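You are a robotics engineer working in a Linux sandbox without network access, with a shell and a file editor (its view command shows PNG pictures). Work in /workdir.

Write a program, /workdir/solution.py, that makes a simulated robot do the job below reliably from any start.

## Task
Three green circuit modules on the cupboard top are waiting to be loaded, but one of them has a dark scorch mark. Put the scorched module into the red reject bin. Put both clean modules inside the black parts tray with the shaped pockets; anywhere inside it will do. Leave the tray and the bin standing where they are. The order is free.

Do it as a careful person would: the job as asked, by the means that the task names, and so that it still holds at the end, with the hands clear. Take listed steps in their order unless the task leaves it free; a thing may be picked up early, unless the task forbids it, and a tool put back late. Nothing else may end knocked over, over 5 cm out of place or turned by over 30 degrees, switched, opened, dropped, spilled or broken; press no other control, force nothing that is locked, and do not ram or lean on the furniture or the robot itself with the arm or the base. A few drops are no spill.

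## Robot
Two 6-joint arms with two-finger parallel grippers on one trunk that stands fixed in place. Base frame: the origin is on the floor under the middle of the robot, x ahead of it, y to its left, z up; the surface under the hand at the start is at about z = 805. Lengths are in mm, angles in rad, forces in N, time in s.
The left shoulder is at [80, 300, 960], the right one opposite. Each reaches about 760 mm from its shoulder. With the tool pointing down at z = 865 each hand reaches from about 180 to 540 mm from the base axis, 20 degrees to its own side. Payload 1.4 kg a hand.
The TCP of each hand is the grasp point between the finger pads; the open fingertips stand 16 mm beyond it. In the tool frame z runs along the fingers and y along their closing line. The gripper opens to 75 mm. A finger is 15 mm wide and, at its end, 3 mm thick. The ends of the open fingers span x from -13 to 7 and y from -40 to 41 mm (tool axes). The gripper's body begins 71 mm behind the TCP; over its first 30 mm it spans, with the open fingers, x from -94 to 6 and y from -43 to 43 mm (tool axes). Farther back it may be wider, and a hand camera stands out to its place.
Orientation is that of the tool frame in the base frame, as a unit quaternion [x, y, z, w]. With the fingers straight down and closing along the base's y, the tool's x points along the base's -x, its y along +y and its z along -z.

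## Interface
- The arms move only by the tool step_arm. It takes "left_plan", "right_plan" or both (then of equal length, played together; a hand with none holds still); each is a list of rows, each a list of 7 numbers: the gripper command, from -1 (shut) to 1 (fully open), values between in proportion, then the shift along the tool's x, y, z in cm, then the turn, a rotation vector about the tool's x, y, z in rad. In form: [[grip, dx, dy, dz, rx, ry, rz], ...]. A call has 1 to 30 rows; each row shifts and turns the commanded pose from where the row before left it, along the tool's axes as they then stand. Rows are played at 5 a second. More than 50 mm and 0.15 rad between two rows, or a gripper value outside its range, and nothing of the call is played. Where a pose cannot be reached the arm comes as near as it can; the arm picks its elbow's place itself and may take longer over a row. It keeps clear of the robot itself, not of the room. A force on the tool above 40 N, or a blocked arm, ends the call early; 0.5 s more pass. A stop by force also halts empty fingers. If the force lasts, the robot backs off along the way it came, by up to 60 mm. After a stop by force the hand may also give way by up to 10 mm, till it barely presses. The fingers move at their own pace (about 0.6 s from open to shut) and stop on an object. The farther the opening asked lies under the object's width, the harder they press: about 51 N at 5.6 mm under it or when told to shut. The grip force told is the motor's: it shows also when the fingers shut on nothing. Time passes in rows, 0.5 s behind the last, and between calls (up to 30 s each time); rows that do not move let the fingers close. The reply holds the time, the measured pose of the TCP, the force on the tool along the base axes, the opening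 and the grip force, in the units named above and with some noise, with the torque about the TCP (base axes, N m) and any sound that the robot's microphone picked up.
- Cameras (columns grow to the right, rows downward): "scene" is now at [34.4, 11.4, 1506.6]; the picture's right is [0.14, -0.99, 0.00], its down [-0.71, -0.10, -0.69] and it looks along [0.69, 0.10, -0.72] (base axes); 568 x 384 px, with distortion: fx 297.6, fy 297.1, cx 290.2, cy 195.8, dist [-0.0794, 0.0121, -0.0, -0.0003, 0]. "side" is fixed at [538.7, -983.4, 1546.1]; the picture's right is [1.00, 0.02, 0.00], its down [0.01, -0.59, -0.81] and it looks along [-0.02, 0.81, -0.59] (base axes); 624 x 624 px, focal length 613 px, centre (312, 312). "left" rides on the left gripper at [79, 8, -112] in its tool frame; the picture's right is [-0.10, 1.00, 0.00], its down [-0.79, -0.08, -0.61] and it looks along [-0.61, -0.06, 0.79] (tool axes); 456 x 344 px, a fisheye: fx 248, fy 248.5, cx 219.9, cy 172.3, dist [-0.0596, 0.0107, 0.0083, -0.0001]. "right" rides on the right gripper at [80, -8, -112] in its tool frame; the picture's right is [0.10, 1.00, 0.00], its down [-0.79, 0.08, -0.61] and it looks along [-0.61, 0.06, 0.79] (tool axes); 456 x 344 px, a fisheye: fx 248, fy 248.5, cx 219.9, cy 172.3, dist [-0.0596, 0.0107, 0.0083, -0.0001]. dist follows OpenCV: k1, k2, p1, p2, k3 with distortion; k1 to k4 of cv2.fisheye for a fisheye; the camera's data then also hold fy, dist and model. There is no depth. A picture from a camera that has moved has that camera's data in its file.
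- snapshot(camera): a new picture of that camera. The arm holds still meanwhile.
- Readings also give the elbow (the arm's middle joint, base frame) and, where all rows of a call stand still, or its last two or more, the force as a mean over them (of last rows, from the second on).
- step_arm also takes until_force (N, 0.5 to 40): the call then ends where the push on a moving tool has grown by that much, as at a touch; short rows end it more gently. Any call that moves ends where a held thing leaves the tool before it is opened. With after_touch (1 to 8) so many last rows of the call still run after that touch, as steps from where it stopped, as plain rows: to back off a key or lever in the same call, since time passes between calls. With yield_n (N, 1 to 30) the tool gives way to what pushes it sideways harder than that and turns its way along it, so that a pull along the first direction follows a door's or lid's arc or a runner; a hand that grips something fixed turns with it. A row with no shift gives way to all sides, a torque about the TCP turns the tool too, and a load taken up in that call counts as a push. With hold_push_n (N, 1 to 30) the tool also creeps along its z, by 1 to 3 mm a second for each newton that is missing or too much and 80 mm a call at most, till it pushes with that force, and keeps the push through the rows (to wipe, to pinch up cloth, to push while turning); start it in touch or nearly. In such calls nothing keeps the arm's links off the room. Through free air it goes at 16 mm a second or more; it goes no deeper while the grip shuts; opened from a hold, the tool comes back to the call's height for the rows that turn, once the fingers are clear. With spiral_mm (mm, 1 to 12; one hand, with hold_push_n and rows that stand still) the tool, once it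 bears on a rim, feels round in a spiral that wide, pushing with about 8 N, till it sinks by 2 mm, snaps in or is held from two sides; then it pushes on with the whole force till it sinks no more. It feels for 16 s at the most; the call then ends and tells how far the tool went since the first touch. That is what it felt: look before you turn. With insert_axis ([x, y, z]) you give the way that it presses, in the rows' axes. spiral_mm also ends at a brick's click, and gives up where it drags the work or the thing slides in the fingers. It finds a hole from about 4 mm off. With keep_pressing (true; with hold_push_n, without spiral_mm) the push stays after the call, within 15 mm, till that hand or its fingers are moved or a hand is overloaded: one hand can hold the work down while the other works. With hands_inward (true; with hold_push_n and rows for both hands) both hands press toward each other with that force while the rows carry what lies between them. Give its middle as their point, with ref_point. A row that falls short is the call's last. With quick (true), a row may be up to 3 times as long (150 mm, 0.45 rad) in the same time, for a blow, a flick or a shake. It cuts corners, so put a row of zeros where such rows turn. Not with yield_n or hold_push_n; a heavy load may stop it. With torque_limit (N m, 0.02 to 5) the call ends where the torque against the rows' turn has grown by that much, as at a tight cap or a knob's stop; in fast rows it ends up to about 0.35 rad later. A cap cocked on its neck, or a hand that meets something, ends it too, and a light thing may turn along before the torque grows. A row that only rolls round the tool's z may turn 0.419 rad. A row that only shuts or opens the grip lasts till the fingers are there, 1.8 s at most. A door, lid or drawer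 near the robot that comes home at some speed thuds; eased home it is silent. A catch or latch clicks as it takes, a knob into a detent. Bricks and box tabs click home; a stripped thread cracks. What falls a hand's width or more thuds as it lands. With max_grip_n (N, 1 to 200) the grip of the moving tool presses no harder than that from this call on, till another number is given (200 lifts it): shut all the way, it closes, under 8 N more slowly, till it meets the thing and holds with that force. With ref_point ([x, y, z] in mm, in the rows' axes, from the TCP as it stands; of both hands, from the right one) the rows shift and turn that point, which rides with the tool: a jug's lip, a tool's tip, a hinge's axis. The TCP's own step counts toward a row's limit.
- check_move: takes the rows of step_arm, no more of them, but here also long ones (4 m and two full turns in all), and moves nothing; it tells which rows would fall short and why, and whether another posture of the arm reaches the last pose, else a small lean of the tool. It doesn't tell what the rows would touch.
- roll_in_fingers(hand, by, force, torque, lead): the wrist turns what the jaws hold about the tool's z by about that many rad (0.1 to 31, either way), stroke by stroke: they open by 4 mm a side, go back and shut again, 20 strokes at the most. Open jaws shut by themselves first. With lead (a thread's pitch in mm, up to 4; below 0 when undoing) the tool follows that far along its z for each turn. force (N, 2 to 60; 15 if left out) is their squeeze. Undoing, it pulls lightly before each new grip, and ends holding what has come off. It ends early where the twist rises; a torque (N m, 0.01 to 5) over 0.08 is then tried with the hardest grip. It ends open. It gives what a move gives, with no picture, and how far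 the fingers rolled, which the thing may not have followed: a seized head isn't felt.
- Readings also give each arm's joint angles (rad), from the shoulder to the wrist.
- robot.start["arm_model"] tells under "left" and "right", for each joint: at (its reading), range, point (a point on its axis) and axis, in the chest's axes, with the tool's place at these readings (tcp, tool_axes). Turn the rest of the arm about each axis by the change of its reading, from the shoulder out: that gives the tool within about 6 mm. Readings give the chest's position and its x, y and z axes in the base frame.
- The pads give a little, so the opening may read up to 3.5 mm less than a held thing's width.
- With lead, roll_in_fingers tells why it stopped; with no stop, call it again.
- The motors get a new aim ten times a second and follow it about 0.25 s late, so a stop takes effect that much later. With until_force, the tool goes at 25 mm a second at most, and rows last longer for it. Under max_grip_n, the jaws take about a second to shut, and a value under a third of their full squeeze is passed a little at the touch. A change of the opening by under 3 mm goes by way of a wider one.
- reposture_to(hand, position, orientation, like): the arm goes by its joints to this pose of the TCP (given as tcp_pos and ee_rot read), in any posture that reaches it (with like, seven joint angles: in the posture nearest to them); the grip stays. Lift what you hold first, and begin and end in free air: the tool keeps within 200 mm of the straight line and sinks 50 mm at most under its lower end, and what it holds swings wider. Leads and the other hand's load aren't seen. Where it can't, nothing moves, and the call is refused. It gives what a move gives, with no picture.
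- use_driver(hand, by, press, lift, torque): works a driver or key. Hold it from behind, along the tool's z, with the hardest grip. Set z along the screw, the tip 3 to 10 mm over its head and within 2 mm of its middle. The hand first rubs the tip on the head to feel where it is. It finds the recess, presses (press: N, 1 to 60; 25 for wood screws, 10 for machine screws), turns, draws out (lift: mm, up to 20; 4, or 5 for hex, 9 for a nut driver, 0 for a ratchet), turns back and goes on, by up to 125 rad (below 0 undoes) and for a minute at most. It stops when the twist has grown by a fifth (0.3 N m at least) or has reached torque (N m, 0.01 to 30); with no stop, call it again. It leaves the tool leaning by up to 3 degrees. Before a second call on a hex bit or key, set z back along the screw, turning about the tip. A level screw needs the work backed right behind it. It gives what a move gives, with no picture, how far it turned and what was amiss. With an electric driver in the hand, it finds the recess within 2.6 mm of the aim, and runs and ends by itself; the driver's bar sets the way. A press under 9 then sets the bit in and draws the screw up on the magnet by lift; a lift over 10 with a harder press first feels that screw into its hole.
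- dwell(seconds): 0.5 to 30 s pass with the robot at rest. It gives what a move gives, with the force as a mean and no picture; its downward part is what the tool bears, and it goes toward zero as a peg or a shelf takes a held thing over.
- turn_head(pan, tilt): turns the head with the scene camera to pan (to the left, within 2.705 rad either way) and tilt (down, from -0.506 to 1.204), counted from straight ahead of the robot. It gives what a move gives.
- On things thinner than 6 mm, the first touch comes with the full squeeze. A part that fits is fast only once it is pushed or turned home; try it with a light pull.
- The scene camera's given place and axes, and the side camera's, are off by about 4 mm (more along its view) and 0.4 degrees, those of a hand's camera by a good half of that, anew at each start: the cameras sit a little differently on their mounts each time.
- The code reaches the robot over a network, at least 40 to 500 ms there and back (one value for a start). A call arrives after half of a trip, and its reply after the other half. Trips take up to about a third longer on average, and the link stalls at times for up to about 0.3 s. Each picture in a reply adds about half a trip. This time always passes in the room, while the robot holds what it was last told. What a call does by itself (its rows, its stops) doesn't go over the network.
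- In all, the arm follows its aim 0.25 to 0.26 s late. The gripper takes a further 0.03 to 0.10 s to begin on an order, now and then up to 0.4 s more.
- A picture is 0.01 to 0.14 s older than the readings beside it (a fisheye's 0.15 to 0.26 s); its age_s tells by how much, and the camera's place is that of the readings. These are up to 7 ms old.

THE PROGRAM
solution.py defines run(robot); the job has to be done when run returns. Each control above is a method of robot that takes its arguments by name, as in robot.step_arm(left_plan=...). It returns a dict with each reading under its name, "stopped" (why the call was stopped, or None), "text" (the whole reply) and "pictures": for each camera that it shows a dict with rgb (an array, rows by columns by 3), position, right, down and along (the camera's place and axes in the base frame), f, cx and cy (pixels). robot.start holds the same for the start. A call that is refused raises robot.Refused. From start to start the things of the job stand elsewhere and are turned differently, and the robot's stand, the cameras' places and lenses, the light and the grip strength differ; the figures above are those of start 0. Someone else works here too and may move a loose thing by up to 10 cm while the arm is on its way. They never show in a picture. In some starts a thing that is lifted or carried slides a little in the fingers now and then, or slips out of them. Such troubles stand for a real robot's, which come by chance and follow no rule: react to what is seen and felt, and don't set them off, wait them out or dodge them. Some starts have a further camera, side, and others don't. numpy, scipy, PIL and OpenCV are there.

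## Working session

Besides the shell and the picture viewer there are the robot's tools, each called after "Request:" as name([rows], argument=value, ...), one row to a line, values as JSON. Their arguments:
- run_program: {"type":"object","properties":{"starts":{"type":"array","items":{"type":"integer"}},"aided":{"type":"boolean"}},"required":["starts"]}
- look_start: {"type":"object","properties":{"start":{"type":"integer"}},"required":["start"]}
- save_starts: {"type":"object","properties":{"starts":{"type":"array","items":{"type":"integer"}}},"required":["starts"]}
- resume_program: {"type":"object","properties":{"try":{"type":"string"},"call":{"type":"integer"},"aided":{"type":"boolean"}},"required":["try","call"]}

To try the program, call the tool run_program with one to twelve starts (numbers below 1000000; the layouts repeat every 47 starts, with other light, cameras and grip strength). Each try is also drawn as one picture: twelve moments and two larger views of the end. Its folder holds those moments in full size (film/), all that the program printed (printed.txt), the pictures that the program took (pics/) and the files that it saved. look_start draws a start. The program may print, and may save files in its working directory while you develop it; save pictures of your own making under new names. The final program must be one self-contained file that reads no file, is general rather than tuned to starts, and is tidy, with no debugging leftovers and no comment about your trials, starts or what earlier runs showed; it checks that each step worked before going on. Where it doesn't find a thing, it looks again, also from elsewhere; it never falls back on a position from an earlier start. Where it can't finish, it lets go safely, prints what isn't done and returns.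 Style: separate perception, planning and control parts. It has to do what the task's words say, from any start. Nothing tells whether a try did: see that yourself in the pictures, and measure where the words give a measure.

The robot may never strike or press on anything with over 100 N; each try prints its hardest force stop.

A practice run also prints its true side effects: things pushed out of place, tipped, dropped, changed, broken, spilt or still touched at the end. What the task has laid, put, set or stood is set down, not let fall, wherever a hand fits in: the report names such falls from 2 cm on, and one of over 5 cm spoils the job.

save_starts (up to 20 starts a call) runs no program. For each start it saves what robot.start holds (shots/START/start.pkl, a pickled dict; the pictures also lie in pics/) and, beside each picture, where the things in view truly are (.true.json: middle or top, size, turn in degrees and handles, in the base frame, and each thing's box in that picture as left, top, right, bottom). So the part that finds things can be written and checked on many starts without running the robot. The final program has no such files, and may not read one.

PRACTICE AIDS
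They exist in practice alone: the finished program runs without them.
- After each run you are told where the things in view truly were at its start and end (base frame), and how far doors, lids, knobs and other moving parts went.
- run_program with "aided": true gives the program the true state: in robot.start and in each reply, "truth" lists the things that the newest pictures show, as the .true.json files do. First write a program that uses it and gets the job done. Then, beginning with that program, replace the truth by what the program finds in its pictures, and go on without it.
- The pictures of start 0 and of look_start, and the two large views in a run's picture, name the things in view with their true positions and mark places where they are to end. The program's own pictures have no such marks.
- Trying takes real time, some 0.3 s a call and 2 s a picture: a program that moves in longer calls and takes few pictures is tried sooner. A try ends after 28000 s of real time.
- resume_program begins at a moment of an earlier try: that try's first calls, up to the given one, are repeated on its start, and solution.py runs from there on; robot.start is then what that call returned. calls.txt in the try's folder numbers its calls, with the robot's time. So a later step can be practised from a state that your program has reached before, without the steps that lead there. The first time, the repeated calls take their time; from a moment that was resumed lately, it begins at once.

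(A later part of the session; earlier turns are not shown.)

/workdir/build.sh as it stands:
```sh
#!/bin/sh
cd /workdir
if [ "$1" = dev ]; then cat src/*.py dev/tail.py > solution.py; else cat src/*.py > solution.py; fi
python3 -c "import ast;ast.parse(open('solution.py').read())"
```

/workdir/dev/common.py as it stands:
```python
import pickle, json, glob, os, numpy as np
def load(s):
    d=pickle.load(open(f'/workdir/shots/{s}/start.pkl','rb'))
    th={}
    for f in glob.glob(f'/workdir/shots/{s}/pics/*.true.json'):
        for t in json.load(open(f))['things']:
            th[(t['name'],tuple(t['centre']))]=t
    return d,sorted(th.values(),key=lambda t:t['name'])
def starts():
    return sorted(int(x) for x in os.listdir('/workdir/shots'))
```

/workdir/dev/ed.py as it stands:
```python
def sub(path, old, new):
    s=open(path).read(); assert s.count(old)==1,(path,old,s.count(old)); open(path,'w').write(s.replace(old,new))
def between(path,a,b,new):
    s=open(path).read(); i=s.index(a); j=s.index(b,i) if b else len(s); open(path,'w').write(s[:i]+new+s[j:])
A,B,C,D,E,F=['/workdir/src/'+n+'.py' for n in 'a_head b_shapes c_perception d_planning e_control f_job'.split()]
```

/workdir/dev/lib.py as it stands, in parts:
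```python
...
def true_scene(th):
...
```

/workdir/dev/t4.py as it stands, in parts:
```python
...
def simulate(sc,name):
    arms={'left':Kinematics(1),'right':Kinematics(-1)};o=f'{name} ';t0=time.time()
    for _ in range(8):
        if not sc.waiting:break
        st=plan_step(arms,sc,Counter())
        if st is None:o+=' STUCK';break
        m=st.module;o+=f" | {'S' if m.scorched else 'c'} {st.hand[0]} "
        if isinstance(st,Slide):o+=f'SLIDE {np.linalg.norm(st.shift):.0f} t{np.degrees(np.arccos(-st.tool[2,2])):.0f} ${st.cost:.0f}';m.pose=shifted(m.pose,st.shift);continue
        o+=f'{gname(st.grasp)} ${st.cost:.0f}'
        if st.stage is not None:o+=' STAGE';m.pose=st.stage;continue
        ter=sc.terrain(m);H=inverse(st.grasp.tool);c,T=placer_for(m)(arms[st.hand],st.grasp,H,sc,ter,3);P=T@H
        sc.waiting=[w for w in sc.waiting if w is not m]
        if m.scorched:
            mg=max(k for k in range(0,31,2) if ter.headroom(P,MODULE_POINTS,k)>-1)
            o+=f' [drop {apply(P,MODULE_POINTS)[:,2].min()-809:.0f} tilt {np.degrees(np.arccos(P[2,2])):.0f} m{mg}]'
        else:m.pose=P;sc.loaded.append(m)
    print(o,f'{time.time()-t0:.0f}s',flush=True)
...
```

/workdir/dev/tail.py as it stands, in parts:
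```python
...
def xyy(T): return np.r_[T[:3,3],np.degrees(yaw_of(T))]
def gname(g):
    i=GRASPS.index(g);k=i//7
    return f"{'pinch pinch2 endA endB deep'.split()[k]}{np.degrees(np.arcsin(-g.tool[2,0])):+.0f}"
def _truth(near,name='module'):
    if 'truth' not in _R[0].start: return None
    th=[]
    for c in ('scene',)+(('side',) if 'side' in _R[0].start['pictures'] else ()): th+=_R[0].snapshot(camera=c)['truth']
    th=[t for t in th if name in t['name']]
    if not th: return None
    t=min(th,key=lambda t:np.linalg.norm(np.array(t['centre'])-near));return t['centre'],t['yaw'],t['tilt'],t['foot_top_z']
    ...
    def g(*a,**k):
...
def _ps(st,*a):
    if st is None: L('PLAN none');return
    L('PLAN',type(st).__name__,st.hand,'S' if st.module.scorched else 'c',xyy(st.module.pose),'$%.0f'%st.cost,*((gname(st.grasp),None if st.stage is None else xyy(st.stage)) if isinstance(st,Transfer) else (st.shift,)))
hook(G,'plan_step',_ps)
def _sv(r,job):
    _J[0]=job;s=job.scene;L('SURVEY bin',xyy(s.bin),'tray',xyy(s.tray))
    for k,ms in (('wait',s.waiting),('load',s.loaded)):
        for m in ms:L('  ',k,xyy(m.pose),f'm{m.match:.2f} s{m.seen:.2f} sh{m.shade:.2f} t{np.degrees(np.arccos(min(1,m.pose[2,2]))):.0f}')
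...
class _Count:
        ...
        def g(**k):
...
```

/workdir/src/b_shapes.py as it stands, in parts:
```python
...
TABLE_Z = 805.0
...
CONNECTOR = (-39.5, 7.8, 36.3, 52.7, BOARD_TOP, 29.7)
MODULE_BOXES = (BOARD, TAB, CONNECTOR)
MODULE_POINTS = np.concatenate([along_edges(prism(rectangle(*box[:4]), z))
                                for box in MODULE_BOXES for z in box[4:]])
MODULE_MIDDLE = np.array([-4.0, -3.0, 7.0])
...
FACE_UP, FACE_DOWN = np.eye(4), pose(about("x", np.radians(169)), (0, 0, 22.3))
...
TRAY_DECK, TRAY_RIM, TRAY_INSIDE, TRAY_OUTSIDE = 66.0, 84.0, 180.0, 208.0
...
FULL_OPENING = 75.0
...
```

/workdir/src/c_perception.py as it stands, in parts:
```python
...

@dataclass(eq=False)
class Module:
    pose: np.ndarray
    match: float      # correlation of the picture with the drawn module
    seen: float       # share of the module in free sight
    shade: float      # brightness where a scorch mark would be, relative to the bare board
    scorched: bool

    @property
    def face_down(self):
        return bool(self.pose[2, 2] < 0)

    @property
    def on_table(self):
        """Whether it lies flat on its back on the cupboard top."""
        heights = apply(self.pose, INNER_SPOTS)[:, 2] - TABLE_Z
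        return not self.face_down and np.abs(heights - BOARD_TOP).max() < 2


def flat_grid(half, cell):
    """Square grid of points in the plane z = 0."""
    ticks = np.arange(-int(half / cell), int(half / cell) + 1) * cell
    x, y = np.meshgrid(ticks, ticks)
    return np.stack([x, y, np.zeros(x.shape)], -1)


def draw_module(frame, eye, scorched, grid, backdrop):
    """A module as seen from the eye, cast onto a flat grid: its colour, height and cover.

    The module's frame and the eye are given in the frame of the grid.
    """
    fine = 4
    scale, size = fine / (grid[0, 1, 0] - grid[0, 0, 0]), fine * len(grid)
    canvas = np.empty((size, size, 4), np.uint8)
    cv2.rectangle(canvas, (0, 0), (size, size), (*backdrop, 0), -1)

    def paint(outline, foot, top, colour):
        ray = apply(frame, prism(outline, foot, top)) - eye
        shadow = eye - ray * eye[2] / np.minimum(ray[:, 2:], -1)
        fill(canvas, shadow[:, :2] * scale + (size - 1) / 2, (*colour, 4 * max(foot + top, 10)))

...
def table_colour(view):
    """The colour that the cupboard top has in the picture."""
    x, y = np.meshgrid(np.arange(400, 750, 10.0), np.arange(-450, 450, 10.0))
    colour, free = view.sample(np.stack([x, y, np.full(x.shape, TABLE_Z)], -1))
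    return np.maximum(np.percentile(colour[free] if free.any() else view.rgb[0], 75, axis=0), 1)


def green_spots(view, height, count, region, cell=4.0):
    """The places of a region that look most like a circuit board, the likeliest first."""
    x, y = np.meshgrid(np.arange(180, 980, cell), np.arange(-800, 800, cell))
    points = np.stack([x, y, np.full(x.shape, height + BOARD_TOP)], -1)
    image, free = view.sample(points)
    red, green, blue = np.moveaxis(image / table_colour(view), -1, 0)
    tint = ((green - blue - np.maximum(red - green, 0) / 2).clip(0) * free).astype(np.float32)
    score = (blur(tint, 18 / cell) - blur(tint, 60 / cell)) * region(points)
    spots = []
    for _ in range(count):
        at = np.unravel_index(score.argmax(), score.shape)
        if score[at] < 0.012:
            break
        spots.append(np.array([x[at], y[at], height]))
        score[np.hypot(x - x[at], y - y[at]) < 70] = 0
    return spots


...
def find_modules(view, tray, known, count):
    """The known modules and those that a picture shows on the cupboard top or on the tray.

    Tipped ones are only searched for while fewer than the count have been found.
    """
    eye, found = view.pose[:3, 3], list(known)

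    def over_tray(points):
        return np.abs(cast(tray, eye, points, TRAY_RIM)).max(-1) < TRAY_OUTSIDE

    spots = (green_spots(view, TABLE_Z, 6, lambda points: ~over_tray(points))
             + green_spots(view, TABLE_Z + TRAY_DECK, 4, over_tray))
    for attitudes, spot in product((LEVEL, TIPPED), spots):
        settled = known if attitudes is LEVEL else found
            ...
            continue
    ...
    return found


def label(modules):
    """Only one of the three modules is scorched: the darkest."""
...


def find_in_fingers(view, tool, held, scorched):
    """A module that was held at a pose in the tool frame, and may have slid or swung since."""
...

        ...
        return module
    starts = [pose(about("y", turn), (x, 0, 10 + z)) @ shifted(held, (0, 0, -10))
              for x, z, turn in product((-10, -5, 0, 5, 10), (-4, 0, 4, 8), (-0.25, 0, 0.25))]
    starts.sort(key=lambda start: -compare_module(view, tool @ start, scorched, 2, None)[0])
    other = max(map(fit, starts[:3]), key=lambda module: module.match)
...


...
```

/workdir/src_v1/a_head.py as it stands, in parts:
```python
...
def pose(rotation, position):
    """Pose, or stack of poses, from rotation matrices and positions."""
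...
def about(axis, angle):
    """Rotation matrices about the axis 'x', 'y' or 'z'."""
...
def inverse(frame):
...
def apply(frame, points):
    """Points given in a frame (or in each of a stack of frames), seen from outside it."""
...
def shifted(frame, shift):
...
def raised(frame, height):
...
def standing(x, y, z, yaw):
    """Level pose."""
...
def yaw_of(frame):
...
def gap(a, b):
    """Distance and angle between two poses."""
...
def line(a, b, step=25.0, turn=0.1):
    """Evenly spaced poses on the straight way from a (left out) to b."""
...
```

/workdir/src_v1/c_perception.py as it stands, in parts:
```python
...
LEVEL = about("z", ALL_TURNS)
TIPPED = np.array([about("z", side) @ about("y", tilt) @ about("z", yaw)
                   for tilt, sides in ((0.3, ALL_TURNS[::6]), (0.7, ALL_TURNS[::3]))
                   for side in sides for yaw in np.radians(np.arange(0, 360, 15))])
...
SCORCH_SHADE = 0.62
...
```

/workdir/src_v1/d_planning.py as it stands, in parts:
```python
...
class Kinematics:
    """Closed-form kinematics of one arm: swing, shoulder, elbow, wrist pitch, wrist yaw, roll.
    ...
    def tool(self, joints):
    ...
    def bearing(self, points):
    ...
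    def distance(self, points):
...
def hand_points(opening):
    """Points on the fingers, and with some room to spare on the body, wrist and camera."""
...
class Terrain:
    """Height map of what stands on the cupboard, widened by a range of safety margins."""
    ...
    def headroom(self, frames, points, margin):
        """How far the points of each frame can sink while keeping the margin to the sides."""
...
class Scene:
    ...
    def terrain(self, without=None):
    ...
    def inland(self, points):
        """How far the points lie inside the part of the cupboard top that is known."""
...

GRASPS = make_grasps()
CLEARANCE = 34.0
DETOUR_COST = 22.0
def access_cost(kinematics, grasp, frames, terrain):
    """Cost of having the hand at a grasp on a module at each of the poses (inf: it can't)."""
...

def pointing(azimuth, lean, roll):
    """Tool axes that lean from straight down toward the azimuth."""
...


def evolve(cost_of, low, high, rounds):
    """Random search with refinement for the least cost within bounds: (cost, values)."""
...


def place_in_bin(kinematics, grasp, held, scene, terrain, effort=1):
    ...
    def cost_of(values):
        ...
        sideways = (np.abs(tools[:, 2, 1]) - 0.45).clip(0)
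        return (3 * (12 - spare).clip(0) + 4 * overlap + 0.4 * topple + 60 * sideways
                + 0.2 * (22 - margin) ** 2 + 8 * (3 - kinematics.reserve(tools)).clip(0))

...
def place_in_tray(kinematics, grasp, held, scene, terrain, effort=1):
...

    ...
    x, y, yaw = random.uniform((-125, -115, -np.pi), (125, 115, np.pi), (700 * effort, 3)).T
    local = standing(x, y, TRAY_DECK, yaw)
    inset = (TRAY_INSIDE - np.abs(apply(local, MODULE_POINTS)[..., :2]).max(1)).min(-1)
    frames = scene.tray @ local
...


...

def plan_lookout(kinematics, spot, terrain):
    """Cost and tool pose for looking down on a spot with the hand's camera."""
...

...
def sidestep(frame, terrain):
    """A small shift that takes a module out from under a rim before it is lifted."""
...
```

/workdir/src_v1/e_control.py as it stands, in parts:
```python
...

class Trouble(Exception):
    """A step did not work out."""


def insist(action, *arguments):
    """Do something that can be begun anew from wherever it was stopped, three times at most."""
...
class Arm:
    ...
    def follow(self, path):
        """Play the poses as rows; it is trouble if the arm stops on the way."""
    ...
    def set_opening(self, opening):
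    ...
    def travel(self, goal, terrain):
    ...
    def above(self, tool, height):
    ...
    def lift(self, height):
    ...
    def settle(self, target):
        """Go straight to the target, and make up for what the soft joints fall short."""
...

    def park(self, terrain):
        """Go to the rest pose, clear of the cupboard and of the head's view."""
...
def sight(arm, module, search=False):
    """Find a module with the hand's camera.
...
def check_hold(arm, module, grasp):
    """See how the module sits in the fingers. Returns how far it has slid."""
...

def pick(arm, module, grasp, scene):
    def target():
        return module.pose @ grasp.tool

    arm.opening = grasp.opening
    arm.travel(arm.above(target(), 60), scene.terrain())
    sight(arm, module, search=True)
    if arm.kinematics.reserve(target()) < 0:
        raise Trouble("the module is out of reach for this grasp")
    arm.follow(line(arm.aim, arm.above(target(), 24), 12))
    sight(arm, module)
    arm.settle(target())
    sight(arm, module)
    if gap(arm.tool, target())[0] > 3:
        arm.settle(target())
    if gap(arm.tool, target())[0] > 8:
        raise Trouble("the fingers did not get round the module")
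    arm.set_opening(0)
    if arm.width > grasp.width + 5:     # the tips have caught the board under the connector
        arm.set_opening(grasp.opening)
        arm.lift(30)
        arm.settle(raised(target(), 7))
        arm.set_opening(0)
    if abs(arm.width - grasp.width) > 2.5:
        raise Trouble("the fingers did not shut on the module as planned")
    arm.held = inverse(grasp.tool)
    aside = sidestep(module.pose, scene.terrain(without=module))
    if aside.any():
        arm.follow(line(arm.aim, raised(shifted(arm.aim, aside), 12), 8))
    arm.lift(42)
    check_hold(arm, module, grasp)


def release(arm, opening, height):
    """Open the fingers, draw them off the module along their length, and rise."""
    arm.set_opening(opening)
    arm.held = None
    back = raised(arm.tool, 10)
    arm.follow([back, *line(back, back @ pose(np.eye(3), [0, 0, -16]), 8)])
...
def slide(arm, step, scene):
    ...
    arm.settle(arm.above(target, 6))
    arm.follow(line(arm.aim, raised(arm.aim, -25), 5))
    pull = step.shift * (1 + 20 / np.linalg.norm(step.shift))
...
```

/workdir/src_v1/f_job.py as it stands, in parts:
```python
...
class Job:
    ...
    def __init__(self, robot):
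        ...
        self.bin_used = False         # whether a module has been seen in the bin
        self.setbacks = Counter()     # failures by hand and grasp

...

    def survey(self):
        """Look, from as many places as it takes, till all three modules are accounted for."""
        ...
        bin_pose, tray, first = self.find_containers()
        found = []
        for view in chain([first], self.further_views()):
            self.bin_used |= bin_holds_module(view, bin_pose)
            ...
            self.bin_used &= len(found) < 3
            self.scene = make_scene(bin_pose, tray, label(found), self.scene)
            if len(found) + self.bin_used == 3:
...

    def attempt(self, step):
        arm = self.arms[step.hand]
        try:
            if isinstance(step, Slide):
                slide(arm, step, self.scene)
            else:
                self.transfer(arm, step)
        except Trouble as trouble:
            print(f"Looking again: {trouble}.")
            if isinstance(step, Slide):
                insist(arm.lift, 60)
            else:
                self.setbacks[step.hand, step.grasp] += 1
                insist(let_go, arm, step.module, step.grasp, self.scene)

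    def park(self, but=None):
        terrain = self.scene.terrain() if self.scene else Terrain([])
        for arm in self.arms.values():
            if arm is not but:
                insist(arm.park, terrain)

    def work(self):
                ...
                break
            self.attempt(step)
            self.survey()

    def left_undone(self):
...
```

View /workdir/view/fd2.png

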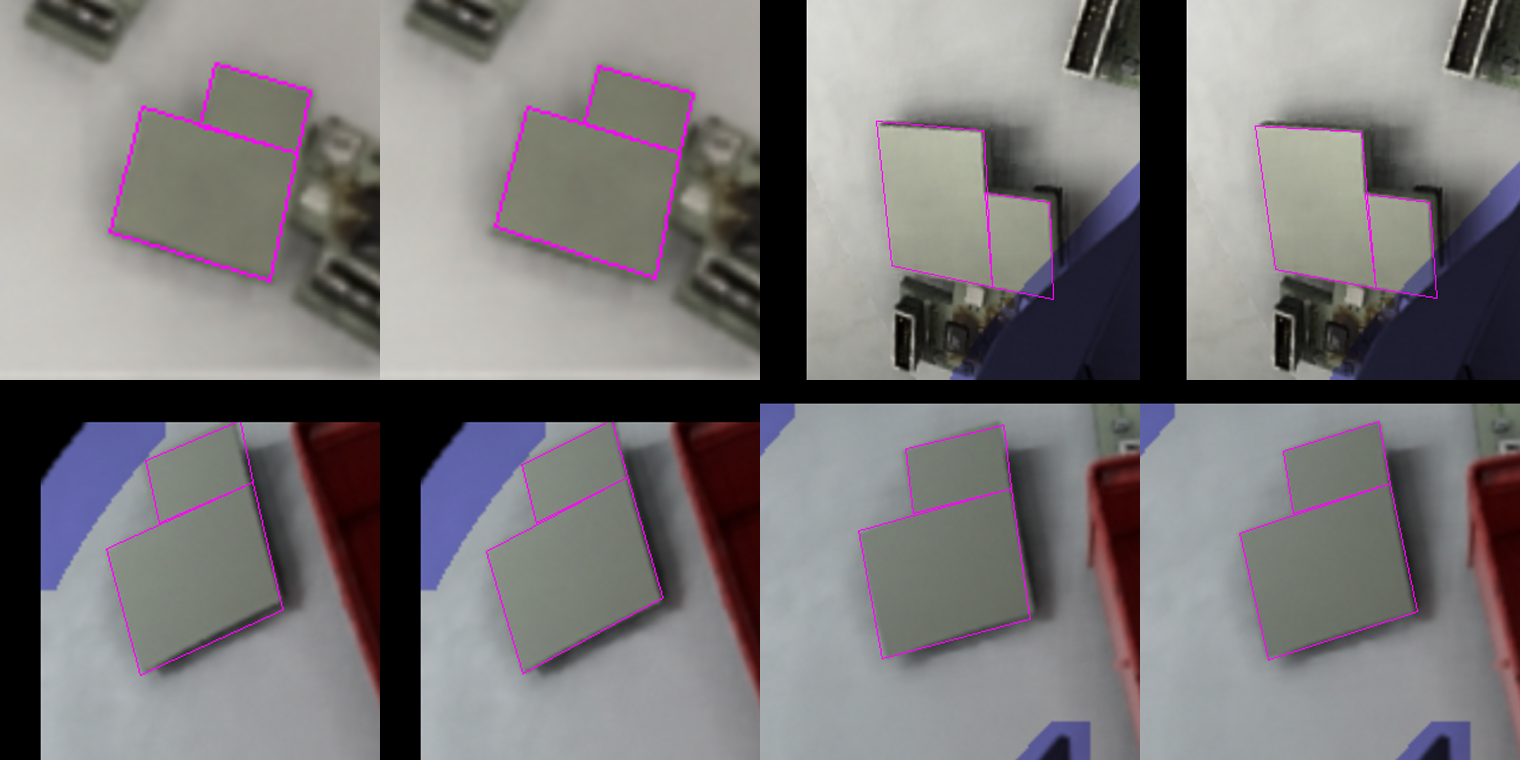

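```bash
cd /workdir/dev && python3 - <<'E'
from ed import *
between(C,'    return np.maximum(np.percentile(colour[free]','\n\n\ndef green_spots','''    colour = colour[free] if free.any() else view.rgb[0]
    light = colour[colour[:, 1] >= 0.5 * np.percentile(view.rgb[..., 1], 97)]
    return np.maximum(np.percentile(light if len(light) else colour, 65, axis=0), 1)''')
sub(C,"score[at] < 0.012","score[at] < 0.016")
sub(C,"    Tipped ones are only searched","    Overturned and tipped ones are only searched")
sub(C,"product((LEVEL, TIPPED), spots)","product((LEVEL, FLIPPED, TIPPED, TIPPED_OVER), spots)")
between(C,'def label','def find_in_fingers','''def label(modules, untouched, handled):
    """Only one of the three modules is scorched: the darkest.

    One that lies face down is taken for the one that lay so before, else for the one that has
    just been handled, unless the faces of the others tell otherwise.
    """
    def shade(module):
        if not module.face_down:
            return module.shade
        same = next((other for other in untouched
                     if other.face_down and gap(other.pose, module.pose)[0] < 70), handled)
        return SCORCH_SHADE + (-0.02 if same and same.scorched else 0.02)

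    darkest = min(modules, key=shade, default=None)
    return [replace(module, scorched=module is darkest
                    and (len(modules) == 3 or shade(module) < SCORCH_SHADE)) for module in modules]


''')
sub(C,'''    starts = [pose(about("y", turn), (x, 0, 10 + z)) @ shifted(held, (0, 0, -10))
              for x, z, turn in product((-10, -5, 0, 5, 10), (-4, 0, 4, 8), (-0.25, 0, 0.25))]
''','''    starts = [pose(about("y", turn / 4), (x, 0, 10 + z)) @ shifted(held, (0, 0, -10))
              for x, z, turn in product((-10, -5, 0, 5, 10), (-2, 3, 8), range(-2, 3))]
''')

between(D,'@dataclass(eq=False)\nclass Grasp','GRASPS = make_grasps()','''@dataclass(eq=False)
class Grasp:
    tool: np.ndarray     # pose of the tool in the module's frame
    width: float         # of what the fingers hold
    cost: float
    risk: float          # further cost of carrying the module high in it

    def __post_init__(self):
        self.opening = min(self.width + 30, FULL_OPENING)     # to come with
        self.parting = self.width + 13                        # to leave with
        self.points = hand_points(self.opening)
        self.face_down = bool(self.tool[2, 2] > 0)


def make_grasps():
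    """Grips of the connector's flanks or ends, and of the tab from behind, leaning variously.

    The flanks hold best, since the module's weight can't twist them out of the fingers.
    Held at its very edge, a module reaches deepest into the bin.
    """
    leans = np.radians([-25, -12, 0, 12, 24, 34, 42])
    # Side of the board, quarter turns, place of the fingertips, leans, width, cost, risk.
    kinds = ((1, (0, 2), (-13, 44.5, 11.5), leans, 15.6, 0, 0),
             (1, (2,), (-31, 44.5, 11.5), leans[:4], 15.6, 8, 0),
             (1, (1, 3), (-16, 44.5, 11.5), leans, 45.5, 8, 45),
             (1, (1,), (-16, 49, 11.5), leans[1:3], 45.5, 20, 45),
             (-1, (1, 3), (-16, 43, 17), leans[1:], 53.4, 0, 0),
             (-1, (1,), (-16, 50, 17), leans[1:3], 53.4, 10, 0))
    grasps = []
    for side, quarters, tips, angles, width, cost, risk in kinds:
        for quarter, lean in product(quarters, angles):
            axes = np.diag([side, 1, side]) @ pointing(quarter * np.pi / 2, lean, 0)
            position = np.array(tips) - 16 * axes[:, 2] + [0, 0, 6 * side * abs(np.sin(lean))]
            position[:2] += 4 * axes[:2, 2]
            grasps.append(Grasp(pose(axes, position), width, cost + 24 * lean ** 2, risk))
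    return grasps


''')
s=open(D).read();a=s.index('def pointing');b=s.index('def evolve');p=s[a:b];s=s[:a]+s[b:]
s=s.replace('@dataclass(eq=False)\nclass Grasp',p+'@dataclass(eq=False)\nclass Grasp');open(D,'w').write(s)
sub(D,'''        return (3 * (12 - spare).clip(0) + 4 * overlap + 0.4 * topple + 60 * sideways
''','''        return (0.8 * (13 - spare).clip(0) ** 1.7 + 4 * overlap + 0.4 * topple + 130 * sideways
''')
sub(D,"    local = standing(x, y, TRAY_DECK, yaw)\n","    local = standing(x, y, TRAY_DECK, yaw) @ (FACE_DOWN if grasp.face_down else FACE_UP)\n")
between(D,'@dataclass\nclass Transfer','def plan_lookout','''@dataclass
class Transfer:
    """Pick a module up and put it in its container, or (with a stage) back on the cupboard."""
    cost: float
    module: Module
    hand: str
    grasp: Grasp
    stage: np.ndarray

    @property
    def method(self):
        return self.hand, self.grasp


@dataclass
class Slide:
    """Draw a module over the cupboard top, with the fingertips hooked behind it or on top of it."""
    cost: float
    module: Module
    hand: str
    hooked: bool
    tool: np.ndarray     # in the module's frame
    shift: np.ndarray
    press: float         # how far under the touch the hand aims

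    @property
    def method(self):
        return self.hand, self.hooked


def placer_for(module):
    return place_in_bin if module.scorched else place_in_tray


class Planner:
    """Finds the next step for one module.

    For each hand and grasp it knows the cost of the rest of the way: straight to the container,
    or by one or two stages, where the module is set down to be gripped anew or by the other hand.
    """

    HEADINGS = about("z", np.radians(np.arange(0, 360, 15)))[..., 0]
    SHIFTS = np.multiply.outer([50, 80, 110, 140, 170], HEADINGS)

    def __init__(self, arms, scene, module, setbacks):
        self.arms, self.scene, self.module, self.setbacks = arms, scene, module, setbacks
        self.terrain = scene.terrain(without=module)
        self.holds = [(hand, grasp) for hand, grasp in product(arms, GRASPS)
                      if grasp.face_down == module.face_down]
        direct = np.array([grasp.risk + placer_for(module)(
            arms[hand], grasp, inverse(grasp.tool), scene, self.terrain)[0]
            for hand, grasp in self.holds])
        gripping = np.array([grasp.cost + 20 * setbacks[hand, grasp] for hand, grasp in self.holds])
        stages = self.free_stages()
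        access = self.access(shifted(stages, (12, 0, 0)))     # with some reach to spare
        detour = DETOUR_COST + 0.02 * np.linalg.norm(stages[:, :3, 3] - module.pose[:3, 3], axis=1)
        self.onward = gripping + direct
        for _ in range(2):
            options = np.c_[direct, access + detour + (access + self.onward[:, None]).min(0)]
            self.onward = gripping + options.min(1)
        self.stages = [stages[choice - 1] if choice else None for choice in options.argmin(1)]

    def free_stages(self):
        low, high = self.scene.ground.min(0), self.scene.ground.max(0)
        x, y, yaw = np.random.default_rng(0).uniform(
            (*low[:2], -np.pi), (min(high[0], 620), high[1], np.pi), (5000, 3)).T
        stages = standing(x, y, TABLE_Z, yaw) @ (FACE_DOWN if self.module.face_down else FACE_UP)
        stages = stages[self.scene.inland(stages[:, :3, 3]) > 45]
        return stages[self.terrain.headroom(stages, MODULE_POINTS, 24) > -1][:500]

    def access(self, frames):
        return np.array([access_cost(self.arms[hand], grasp, frames, self.terrain)
                         for hand, grasp in self.holds])

    def costs_from(self, frames):
        """The cost of the whole way, for each hand and grasp and from each of the poses."""
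        return self.access(frames) + self.onward[:, None]

    def transfer(self):
        costs = self.costs_from(self.module.pose[None])[:, 0]
        best = costs.argmin()
        return Transfer(costs[best], self.module, *self.holds[best], self.stages[best])

    def slide(self):
        """The best way to draw a module that can't be gripped to where there is reach and room."""
        start, shifts = self.module.pose, self.SHIFTS.reshape(-1, 3)
        ends = start[:3, 3] + shifts
        prospects = np.mean([self.costs_from(pose(about("z", turn) @ start[:3, :3], ends))
                             .min(0).clip(0, 200) for turn in (-0.8, -0.3, 0, 0.3, 0.8)], 0)
        away = np.min([kinematics.distance(ends) for kinematics in self.arms.values()], 0)
        costs = 0.3 * prospects + 0.1 * (away - 520).clip(0) + 0.05 * np.linalg.norm(shifts, axis=1)
        costs[self.scene.inland(ends) < 55] += 1000
        for share, margin in ((0.2, 0), (0.4, 8), (0.6, 14), (0.8, 18), (1.0, 22)):
            on_the_way = shifted(start, share * shifts + (0, 0, 6))
            costs[self.terrain.headroom(on_the_way, MODULE_POINTS, margin) < 0] += 1000
        costs = costs.reshape(self.SHIFTS.shape[:2])
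        return min((self.slide_by(hand, hooked, costs)
                    for hand, hooked in product(self.arms, (True, False))),
                   key=lambda slide: slide.cost)

    def slide_by(self, hand, hooked, shift_costs):
        kinematics, frame, points = self.arms[hand], self.module.pose, hand_points(0)
        tips, body = points[points[:, 2] > 15], points[points[:, 2] < -60]
        relief = Terrain([(frame, MODULE_BOXES if hooked else [CONNECTOR])])
        middle = apply(frame, MODULE_MIDDLE)
        middle[2] = TABLE_Z + 2 if hooked else middle[2] + 6

        def moves_for(values):
            choice = tuple(values[:, :2].T.round().astype(int))
            behind, aside, azimuth, lean, roll = values[:, 2:].T
            ahead = self.HEADINGS[choice[1]]
            across = np.cross(ahead, (0, 0, 1))
            axes = pointing(kinematics.bearing(middle) + azimuth, lean, roll)
            lowest = np.einsum("nij,nj->ni", axes, tips[(axes[:, 2] @ tips.T).argmin(1)])
            tools = pose(axes, middle - behind[:, None] * ahead + aside[:, None] * across - lowest)
            if not hooked:
                fouled = (-relief.headroom(tools, points, 10)).clip(0)
                return tools, choice, fouled
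            faults = (-relief.headroom(tools, tips, 10)).clip(0)
            tools = raised(tools, (-relief.headroom(tools, points, 6)).clip(0))
            for offset in (-8, 8):
                catching = shifted(tools, 30 * ahead + offset * across)
                faults += (5 + relief.headroom(catching, [(0, 0, 16)], 0)).clip(0)
            return tools, choice, faults

        def cost_of(values):
            tools, choice, faults = moves_for(values)
            behind, aside, azimuth, lean = values[:, 2:6].T
            way = shifted(tools, np.multiply.outer(np.linspace(0, 1, 5), self.SHIFTS[choice]))
            reserve = kinematics.reserve(way).min(0)
            faults += (6 - reserve).clip(0) - self.terrain.headroom(way, points, 14).min(0).clip(None, 0)
            room = self.terrain.headroom(way, body, 20).min(0)
            return (1000 * (faults > 0) + 10 * faults + shift_costs[choice]
                    + 0.6 * (25 - reserve).clip(0) + 0.5 * (35 - room).clip(0, 35)
                    + 0.3 * np.hypot(aside, 0 if hooked else behind) + 15 * lean + 5 * azimuth ** 2)

        least, most, wide = (25, 95, 40) if hooked else (-20, 20, 18)
        cost, values = evolve(cost_of, (-0.4, -0.4, least, -wide, -0.7, 0, -1.9),
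                              (4.4, 23.4, most, wide, 0.7, 1.15, 1.9), 20)
        tools, choice, _ = moves_for(values[None])
        failures = self.setbacks[hand, hooked]
        cost = cost + 30 * failures + (0 if hooked else 25) if cost < 1000 else np.inf
        press = (0.06 + 0.015 * min(failures, 2)) * kinematics.distance(middle)
        return Slide(cost, self.module, hand, hooked, inverse(frame) @ tools[0],
                     self.SHIFTS[choice][0], press)


def plan_step(arms, scene, setbacks):
    """The next thing to do. Fallen modules come first, then the near ones."""
    planners = []
    for module in sorted(scene.waiting, key=lambda module: (module.on_table, module.pose[0, 3])):
        planners.append(Planner(arms, scene, module, setbacks))
        step = planners[-1].transfer()
        if np.isfinite(step.cost):
            return step
    return next((step for step in map(Planner.slide, planners) if np.isfinite(step.cost)), None)


''')
G='''def gname(g):
    i=GRASPS.index(g);k=np.searchsorted([7,14,18,25,32,34,40,46],i,'right')
    return f"{'pinch pinch2 pinchE endA endB deep tabA tabB tabE'.split()[k]}{np.degrees(np.arcsin(g.tool[2,0]*np.sign(g.tool[2,2]))):+.0f}"
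'''
between('tail.py','def gname','def _truth',G);between('lib.py','def gname',None,G)
sub('tail.py',"else (st.shift,)","else (st.shift,'hook' if st.hooked else 'press',(st.module.pose@st.tool)[2,:3]*100,apply(st.tool,[0,0,16]))")
sub('t4.py',"o+=f'SLIDE {","o+=f'{\"HOOK\" if st.hooked else \"PRESS\"} {apply(st.tool,[0,0,16]).round()} {")
E
(OMP_NUM_THREADS=1 python3 t4.py $(seq 0 16) > o1.txt & OMP_NUM_THREADS=1 python3 t4.py $(seq 17 33) > o2.txt; wait); cat o1.txt o2.txt
```

```text
0  | S r pinchE-12 $24 [drop 0 tilt 56 m30] | c r pinch+42 $37 | c r pinch+42 $57 STAGE | c l pinch+34 $14 9s
1  | S r pinch2+0 $18 [drop -0 tilt 29 m22] | c l pinch+34 $14 | c r endA+42 $61 STAGE | c l pinch+24 $12 8s
2  | c l pinch+0 $6 | S r pinchE-25 $36 [drop 0 tilt 79 m28] | c l endA+34 $48 STAGE | c l pinch+12 $8 7s
3  | c l pinch2+0 $6 | S r pinch+0 $71 STAGE | S r pinchE+12 $49 [drop -0 tilt 69 m12] | c l HOOK [-62.  16.   4.] 140 t32 $22 | c l pinch2+42 $24 17s
4  | S r deep+0 $113 [drop 0 tilt 71 m16] | c r pinch2+0 $44 STAGE | c l pinch2+42 $18 | c r endB+34 $69 STAGE | c l pinch2+42 $24 9s
5  | S r endA-12 $76 [drop 0 tilt 75 m30] | c r pinch2+42 $23 | c r endB+42 $64 STAGE | c l pinch2+34 $15 8s
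6  | c l pinch+12 $6 | S r pinch2+0 $23 [drop 0 tilt 46 m20] | c l pinch2+42 $30 7s
7  | c l pinch-25 $15 | S r pinch2-12 $17 [drop 0 tilt 44 m26] | c l endB+42 $70 STAGE | c l pinch-25 $25 8s
8  | c l pinch2+12 $5 | S r pinchE-25 $47 [drop 0 tilt 76 m30] | c r PRESS [-12.  -3.  15.] 170 t50 $62 | c r pinch+12 $34 STAGE | c l pinch+24 $10 12s
9  | S r pinch2+0 $9 [drop 0 tilt 25 m22] | c l pinch2+24 $10 | c r endA+34 $68 STAGE | c l pinch+42 $29 8s
10  | S r pinch2+0 $39 [drop 0 tilt 44 m16] | c l pinch+12 $19 | c l HOOK [-61. -31.   5.] 170 t35 $40 | c r pinch2+24 $42 STAGE | c l pinch2+24 $12 12s
11  | S r pinch2+24 $17 [drop 0 tilt 11 m18] | c l pinch2+0 $5 | c l pinch2+42 $24 7s
12  | S r pinch2-12 $21 [drop -0 tilt 55 m22] | c l pinch2+12 $6 | c r PRESS [  9. -14.  18.] 170 t52 $69 | c l pinch2+42 $25 11s
13  | c l pinch+12 $6 | S r pinchE+0 $38 [drop -0 tilt 55 m26] | c l endA+42 $71 STAGE | c l pinch+24 $25 7s
14  | c l pinch2+12 $7 | S r pinch+0 $103 STAGE | S l endA-25 $82 [drop 0 tilt 93 m20] | c l pinch+24 $13 12s
15  | c r pinch2+12 $30 STAGE | c l pinch+12 $6 | S r pinch+0 $10 [drop -0 tilt 15 m20] | c r pinch+42 $36 9s
16  | S r pinch2+12 $12 [drop 0 tilt 17 m20] | c r pinch2+0 $30 STAGE | c l pinch2+12 $5 | c r endB+34 $54 STAGE | c l pinch+24 $11 10s
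17  | c r pinch+34 $18 | S r pinch2+0 $29 [drop 0 tilt 44 m18] | c r endA+42 $60 STAGE | c l pinch+24 $11 8s
18  | S r pinch+0 $39 STAGE | c l pinch+34 $13 | S r pinch2+0 $17 [drop 0 tilt 37 m22] | c r pinch2+34 $18 12s
19  | S r deep-12 $107 [drop 0 tilt 75 m16] | c l pinch2+34 $13 | c r endA+42 $60 STAGE | c l pinch+34 $14 8s
20  | c l pinch2+42 $26 | S r pinch2+24 $19 [drop -0 tilt 17 m20] | c r pinch+24 $44 STAGE | c l pinch+34 $15 8s
21  | c l pinch+0 $4 | S r pinch2+0 $21 [drop 0 tilt 33 m22] | c r PRESS [-12. -11.  18.] 170 t48 $61 | c l endA+24 $43 STAGE | c l pinch2+12 $6 12s
22  | S r pinch2+0 $18 [drop 0 tilt 40 m18] | c l pinch+0 $4 | c l pinch+34 $14 7s
23  | c r pinch2+12 $33 STAGE | c l pinch2+24 $9 | S r endA+24 $79 STAGE | S r pinchE+0 $41 [drop 0 tilt 59 m14] | c r pinch2+34 $48 STAGE | c l pinch2+34 $16 14s
24  | c l pinch2+42 $20 | S r pinch2-12 $22 [drop 0 tilt 28 m26] | c r pinch+0 $35 STAGE | c l pinch2+24 $11 8s
25  | S r pinch2+0 $16 [drop 0 tilt 34 m20] | c l pinch-25 $18 | c l PRESS [  2. -19.  18.] 140 t50 $74 | c r endA+42 $50 STAGE | c l pinch+0 $5 12s
26  | S r pinch+0 $15 [drop -0 tilt 25 m20] | c r pinch2+42 $28 | c r endA+42 $54 STAGE | c l pinch+12 $6 9s
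27  | S r pinchE-25 $37 [drop 0 tilt 73 m26] | c r pinch+0 $34 STAGE | c l pinch+0 $5 | c r pinch2+34 $46 STAGE | c l pinch2+24 $9 9s
28  | c l pinch2+34 $12 | S r pinch+34 $33 [drop -0 tilt 42 m18] | c r pinch+42 $46 STAGE | c l pinch+12 $7 8s
29  | S r pinchE+0 $49 [drop 0 tilt 56 m14] | c l pinch+34 $16 | c r HOOK [ 42. -78.   4.] 50 t34 $93 | c r HOOK [ 42. -78.   4.] 50 t48 $108 | c r PRESS [  6. -26.  16.] 170 t64 $155 | c r HOOK [ -5. -87.   4.] 50 t21 $84 | c r HOOK [ -4. -87.   4.] 50 t31 $91 | c r HOOK [ -3. -87.   4.] 50 t44 $102 28s
30  | S r endA+0 $72 [drop 0 tilt 62 m28] | c l pinch+12 $14 | c r pinch2+34 $45 STAGE | c l pinch2+34 $14 7s
31  | S r pinchE+0 $35 [drop 0 tilt 60 m20] | c l pinch2+0 $4 | c l PRESS [ 1. -8. 15.] 170 t43 $50 | c l pinch2+24 $14 11s
32  | S r pinchE-12 $32 [drop 0 tilt 69 m20] | c l pinch+0 $4 | c l pinch2+42 $22 7s
33  | c l pinch+12 $6 | S r pinch2-12 $18 [drop 0 tilt 43 m20] | c r PRESS [-10. -18.  18.] 170 t52 $70 | c r endA+34 $51 STAGE | c l pinch+24 $11 13s
```

```bash
cd /workdir/dev && cat > t19.py <<'E'
from lib import *
import sys
arms={'left':Kinematics(1),'right':Kinematics(-1)}
_ev=evolve
def evolve(f,lo,hi,r):
    c,v=_ev(f,lo,hi,r)
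    if len(lo)==7: print('    ev',round(c),v)
    return c,v
for s in map(int,sys.argv[1:]):
    sc=true_scene(load(s)[1]);m=max(sc.waiting,key=lambda m:m.pose[0,3]);sc.waiting=[m];p=Planner(arms,sc,m,Counter())
    print(s,m.pose[:2,3],np.degrees(yaw_of(m.pose)),len(p.free_stages()))
    if s==29:
        print(' '.join(f'{h[0]}{gname(g)}:{o:.0f}' for (h,g),o in zip(p.holds,p.onward)))
        sh=p.SHIFTS.reshape(-1,3);print(p.costs_from(shifted(m.pose,sh)).min(0).clip(0,200).reshape(5,-1)[:,6:19].astype(int));print(sc.inland(m.pose[:3,3]+sh).reshape(5,-1)[:,6:19].astype(int))
    p.slide()
E
python3 t19.py 29 21 8 12 31
```

```text
29 [718. -85.] -87.0 500
lpinch-25:16 lpinch-12:21 lpinch+0:69 lpinch+12:44 lpinch+24:21 lpinch+34:16 lpinch+42:19 lpinch2-25:47 lpinch2-12:43 lpinch2+0:42 lpinch2+12:50 lpinch2+24:21 lpinch2+34:14 lpinch2+42:19 lpinchE-25:55 lpinchE-12:51 lpinchE+0:50 lpinchE+12:56 lendA-25:74 lendA-12:89 lendA+0:inf lendA+12:inf lendA+24:inf lendA+34:88 lendA+42:76 lendB-25:inf lendB-12:inf lendB+0:inf lendB+12:52 lendB+24:54 lendB+34:58 lendB+42:62 ldeep-12:100 ldeep+0:inf rpinch-25:45 rpinch-12:42 rpinch+0:41 rpinch+12:42 rpinch+24:45 rpinch+34:49 rpinch+42:54 rpinch2-25:45 rpinch2-12:42 rpinch2+0:41 rpinch2+12:42 rpinch2+24:45 rpinch2+34:49 rpinch2+42:54 rpinchE-25:53 rpinchE-12:50 rpinchE+0:49 rpinchE+12:50 rendA-25:57 rendA-12:52 rendA+0:51 rendA+12:52 rendA+24:54 rendA+34:58 rendA+42:62 rendB-25:55 rendB-12:52 rendB+0:49 rendB+12:50 rendB+24:52 rendB+34:56 rendB+42:61 rdeep-12:64 rdeep+0:63
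[[200 200 200 200 200 200 200 200 200 200 200 200 200]
 [200 200 200 200 200 200 200 200 200 200 200 200 200]
 [200 200 200 200 200 200  64  62  62  65 200 200 200]
 [200 200 200 200 200  62  62  57  58  62  63 200 200]
 [200 200 200 200  83  62  57  57  57  57 200 200 200]]
[[155 168 180 190 197 202 203 201 195 187 176 164 151]
 [156 177 196 212 212 210 213 221 221 208 190 171 150]
 [157 185 210 193 183 180 184 196 214 211 205 178 149]
 [158 194 188 167 154 150 155 170 189 182 184 184 148]
 [159 201 166 140 124 120 127 145 161 152 154 168 147]]
21 [658.  -2.] -92.0 495
8 [718. -27.] 87.0 500
12 [693.  -1.] -165.0 500
31 [682.  25.] 107.0 500
```

```bash
cd /workdir/dev && sed -i 's/^for s in map/import lib;lib.evolve=evolve\nfor s in map/; s/if s==29:/if 0:/' t19.py && python3 t19.py 29 21 8 12 31
```

```text
29 [718. -85.] -87.0 500
    ev 109 [-0.38 23.21 89.38 -2.7   0.33  0.92 -1.56]
    ev 57 [  3.72  13.48 -20.    12.57   0.25   1.    -1.55]
    ev 93 [-0.29  2.42 90.37  0.06  0.07  0.59 -1.71]
    ev 35 [ 4.   12.97  0.07  0.23 -0.18  0.78  1.64]
21 [658.  -2.] -92.0 495
    ev 73 [ 1.78 12.12 75.15 -2.2   0.25  1.07 -0.65]
    ev 36 [  3.96  11.89 -17.75   3.27   0.12   0.77  -0.4 ]
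    ev 1228 [  2.55  12.12  26.42 -40.    -0.63   1.06  -1.24]
    ev 37 [  3.65  11.54 -13.35   8.13  -0.14   0.85  -0.8 ]
8 [718. -27.] 87.0 500
    ev 125 [ 0.12 20.56 68.11 32.25  0.06  0.93  1.89]
    ev 53 [ 3.63 12.98 -4.15 -6.    0.41  0.99 -1.5 ]
    ev 108 [-0.23 21.49 69.14 34.68  0.12  0.82 -0.89]
    ev 35 [ 4.01 13.3  -4.53 -0.66 -0.26  0.86  1.57]
12 [693.  -1.] -165.0 500
    ev 99 [ 0.33  3.8  68.22 -0.09  0.21  0.82 -1.57]
    ev 42 [  3.79  12.1  -18.97   8.45   0.07   0.73   1.9 ]
    ev 97 [ 0.12 22.62 81.64  2.31 -0.14  0.73  1.58]
    ev 44 [  4.06  11.82 -20.     5.41  -0.47   0.93   0.9 ]
31 [682.  25.] 107.0 500
    ev 66 [-0.31 17.   63.21 23.05  0.13  0.64  1.88]
    ev 23 [ 4.15 12.33 -0.29 -0.03  0.05  0.77 -1.64]
    ev 53 [  0.98   8.62  63.31 -18.33  -0.17   0.89   1.57]
    ev 24 [ 4.12 11.4  -1.99 -1.62  0.28  0.83 -1.53]
```

```bash
cd /workdir/dev && python3 - <<'E'
from ed import *
sub(D,"costs[self.scene.inland(ends) < 55] += 1000","costs[self.scene.inland(ends) < 55] = np.inf")
sub(D,"MODULE_POINTS, margin) < 0] += 1000","MODULE_POINTS, margin) < 0] = np.inf")
between(D,'        costs = costs.reshape(self.SHIFTS.shape[:2])','    def slide_by','''        for tolerance in (12, 40):
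            good = np.where(costs < costs.min() + tolerance, costs, np.inf)
            best = min((self.slide_by(hand, hooked, good.reshape(self.SHIFTS.shape[:2]))
                        for hand, hooked in product(self.arms, (True, False))),
                       key=lambda slide: slide.cost)
            if np.isfinite(best.cost):
                break
        return best

''')
sub(D,'''            faults += (6 - reserve).clip(0) - self.terrain.headroom(way, points, 14).min(0).clip(None, 0)
''','''            faults += (6 - reserve).clip(0)
            faults += (-self.terrain.headroom(way, points, 14).min(0)).clip(0)
''')
between(E,'def pick(','def release','''def pick(arm, module, grasp, scene):
    def target():
        return raised(module.pose @ grasp.tool, SEAT)

    arm.opening = grasp.opening
    arm.travel(arm.above(target(), 55), scene.terrain())
    sight(arm, module, search=True)
    if arm.kinematics.reserve(target()) < 0:
        raise Trouble("the module is out of reach for this grasp")
    arm.follow(line(arm.aim, arm.above(target(), 22), 12))
    sight(arm, module)
    arm.settle(target())
    sight(arm, module)
    if gap(arm.tool, target())[0] > 3:
        arm.settle(target())
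    if gap(arm.tool, target())[0] > 8:
        raise Trouble("the fingers did not get round the module")

    # Nearly shut, the fingers go down till their tips stand on the board.
    arm.set_opening(grasp.width + 6)
    sink = SEAT + (8 if module.on_table else 2)
    arm.follow(line(arm.aim, raised(arm.aim, -sink), 4))
    arm.set_opening(0)
    if arm.width > grasp.width + 5:     # a tip has gone past the board's edge
        arm.set_opening(grasp.opening)
        arm.lift(30 + sink)
        arm.settle(raised(target(), 2))
        arm.set_opening(0)
    if abs(arm.width - grasp.width) > 2.5:
        raise Trouble("the fingers did not shut on the module as planned")
    arm.held = inverse(grasp.tool)
    aside = sidestep(module.pose, scene.terrain(without=module))
    arm.follow(line(arm.aim, raised(shifted(arm.aim, aside), sink + 12), 10))
    arm.lift(28)
    check_hold(arm, module, grasp)


''')
sub(E,'''

class Trouble(Exception):''','''
SEAT = 7.0     # how far over its grasp the hand is set right before it goes down


class Trouble(Exception):''')
between(E,'    arm.follow(line(arm.aim, raised(arm.aim, -25), 5))',None,'''    arm.follow(line(arm.aim, raised(arm.aim, -step.press), 6))
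    pull = step.shift * (1 + 25 / np.linalg.norm(step.shift))
    arm.follow(line(arm.aim, shifted(arm.aim, pull), 8))
    arm.lift(step.press + 45)


''')
sub(D,"        press = (0.06 + 0.015 * min(failures, 2)) * kinematics.distance(middle)\n","        press = ((0.04 if hooked else 0.07) + 0.02 * min(failures, 2)) * kinematics.distance(middle)\n")
sub(F,"# failures by hand and grasp","# failures by hand and method")
sub(F,"    def survey(self):","    def survey(self, handled=None):")
sub(F,'''        found = []
''','''        earlier = self.scene.waiting + self.scene.loaded if self.scene else []
        found, untouched = [], [module for module in earlier if module is not handled]
''')
sub(F,"label(found)","label(found, untouched, handled)")
between(F,'    def attempt','    def park','''    def attempt(self, step):
        """Do a step and look at the outcome. A method that fails is less readily chosen again."""
        arm, failed = self.arms[step.hand], False
        try:
            if isinstance(step, Slide):
                slide(arm, step, self.scene)
            else:
                self.transfer(arm, step)
        except Trouble as trouble:
            print(f"Looking again: {trouble}.")
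            failed = True
            if isinstance(step, Slide):
                insist(arm.lift, 60)
            else:
                insist(let_go, arm, step.module, step.grasp, self.scene)
        self.survey(step.module)
        unmoved = any(np.dot(gap(module.pose, step.module.pose), (1, 50)) < 20
                      for module in self.scene.waiting)
        self.setbacks[step.method] += failed or unmoved

''')
sub(F,'''            self.attempt(step)
            self.survey()
''','''            self.attempt(step)
''')
sub('tail.py','def _sv(r,job):','def _sv(r,job,*a):')
E
python3 t19.py 29 21 8 12 31 25 33; cd ..; ./build.sh dev
```

```text
29 [718. -85.] -87.0 500
    ev 1153 [ 4.4  15.03 32.22 39.26 -0.06  0.86  1.85]
    ev 57 [  3.93  12.6  -19.64  14.5    0.27   1.    -1.52]
    ev 72 [ 3.73 10.93 73.76 16.95 -0.32  1.15  1.57]
    ev 35 [ 4.   12.97  0.07  0.23 -0.18  0.78  1.64]
21 [658.  -2.] -92.0 495
    ev 72 [ 2.   11.9  74.45 -3.56  0.27  1.08 -0.66]
    ev 36 [  4.4   12.03 -13.16   2.73   0.08   0.79  -0.43]
    ev 1161 [  2.65  12.48  30.15 -40.    -0.62   1.08  -1.17]
    ev 34 [ 4.07 12.24 -4.12 -2.59 -0.22  0.87 -0.88]
8 [718. -27.] 87.0 500
    ev 1153 [ 3.97 15.49 43.72 39.18  0.23  0.87  1.86]
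    ev 54 [ 2.62 12.58 -0.78  0.42  0.32  0.97 -1.59]
    ev 1281 [ 2.82 13.12 25.   -0.6  -0.31  0.95  1.57]
    ev 36 [ 3.87 13.49 -8.99 -8.97 -0.28  0.84  1.56]
12 [693.  -1.] -165.0 500
    ev 1084 [ 4.18 13.07 51.4  40.   -0.01  0.81  1.78]
    ev 42 [  3.93  12.32 -20.     9.46   0.06   0.72   1.9 ]
    ev 1291 [ 1.96 12.15 25.86  3.21 -0.26  1.    1.57]
    ev 44 [  2.97  11.26 -20.    -3.32  -0.32   0.9    0.8 ]
31 [682.  25.] 107.0 500
    ev 58 [ 4.4  14.87 81.66 14.47 -0.06  0.75  1.78]
    ev 23 [ 3.81 12.18 -0.02 -0.07  0.12  0.76 -1.55]
    ev 50 [  1.76   9.93  36.11 -35.41  -0.43   0.81   1.43]
    ev 24 [ 3.8  11.33 -0.94 -0.67  0.2   0.84 -1.57]
25 [694.  -7.] -80.0 500
    ev 1104 [ 1.74 11.95 72.27 23.93  0.33  1.13 -1.13]
    ev 50 [  3.45  12.13  -5.42 -12.9    0.28   0.92  -0.98]
    ev 1614 [ 3.62 12.14 25.08 -4.09 -0.16  0.86 -1.9 ]
    ev 54 [  2.89  11.81 -20.   -10.5   -0.3    0.96  -0.98]
33 [745. -96.] -64.0 500
    ev 1541 [ 2.65 14.05 25.   24.15  0.47  1.15 -1.58]
    ev 73 [  3.67  11.56 -19.62   8.9    0.35   1.14  -1.57]
    ev 1305 [  3.67  12.23  25.   -13.03  -0.24   1.15  -1.57]
    ev 44 [  4.36  11.65 -18.53   1.53   0.09   0.92  -0.97]
```

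Request:
run_program(starts=[21], aided=true)

```text
start 21: the program ran to its end; ended at 301 s after 159 calls; force stops 0; side effects: none; picture: runs/026_start21/film.png
truly, at the start (base frame, mm): scorched control module middle [433.0, -142.0, 820.0], turned 177.0 degrees; red reject bin middle [660.0, -184.0, 867.0], turned 3.0 degrees; control module middle [412.0, 5.0, 820.0], turned 13.0 degrees; high parts tray middle [517.0, 371.0, 847.0], turned 69.0 degrees; control module middle [658.0, -2.0, 820.0], turned -92.0 degrees
truly, at the end (base frame, mm): scorched control module middle [654.0, -195.0, 824.0], turned 176.0 degrees; red reject bin middle [660.0, -184.0, 867.0], turned 3.0 degrees; control module middle [438.0, 370.0, 886.0], turned 114.0 degrees; high parts tray middle [517.0, 371.0, 847.0], turned 69.0 degrees; control module middle [549.0, 280.0, 886.0], turned 115.0 degrees
Looking again: the module is not where it was seen.
All three modules are sorted.
```

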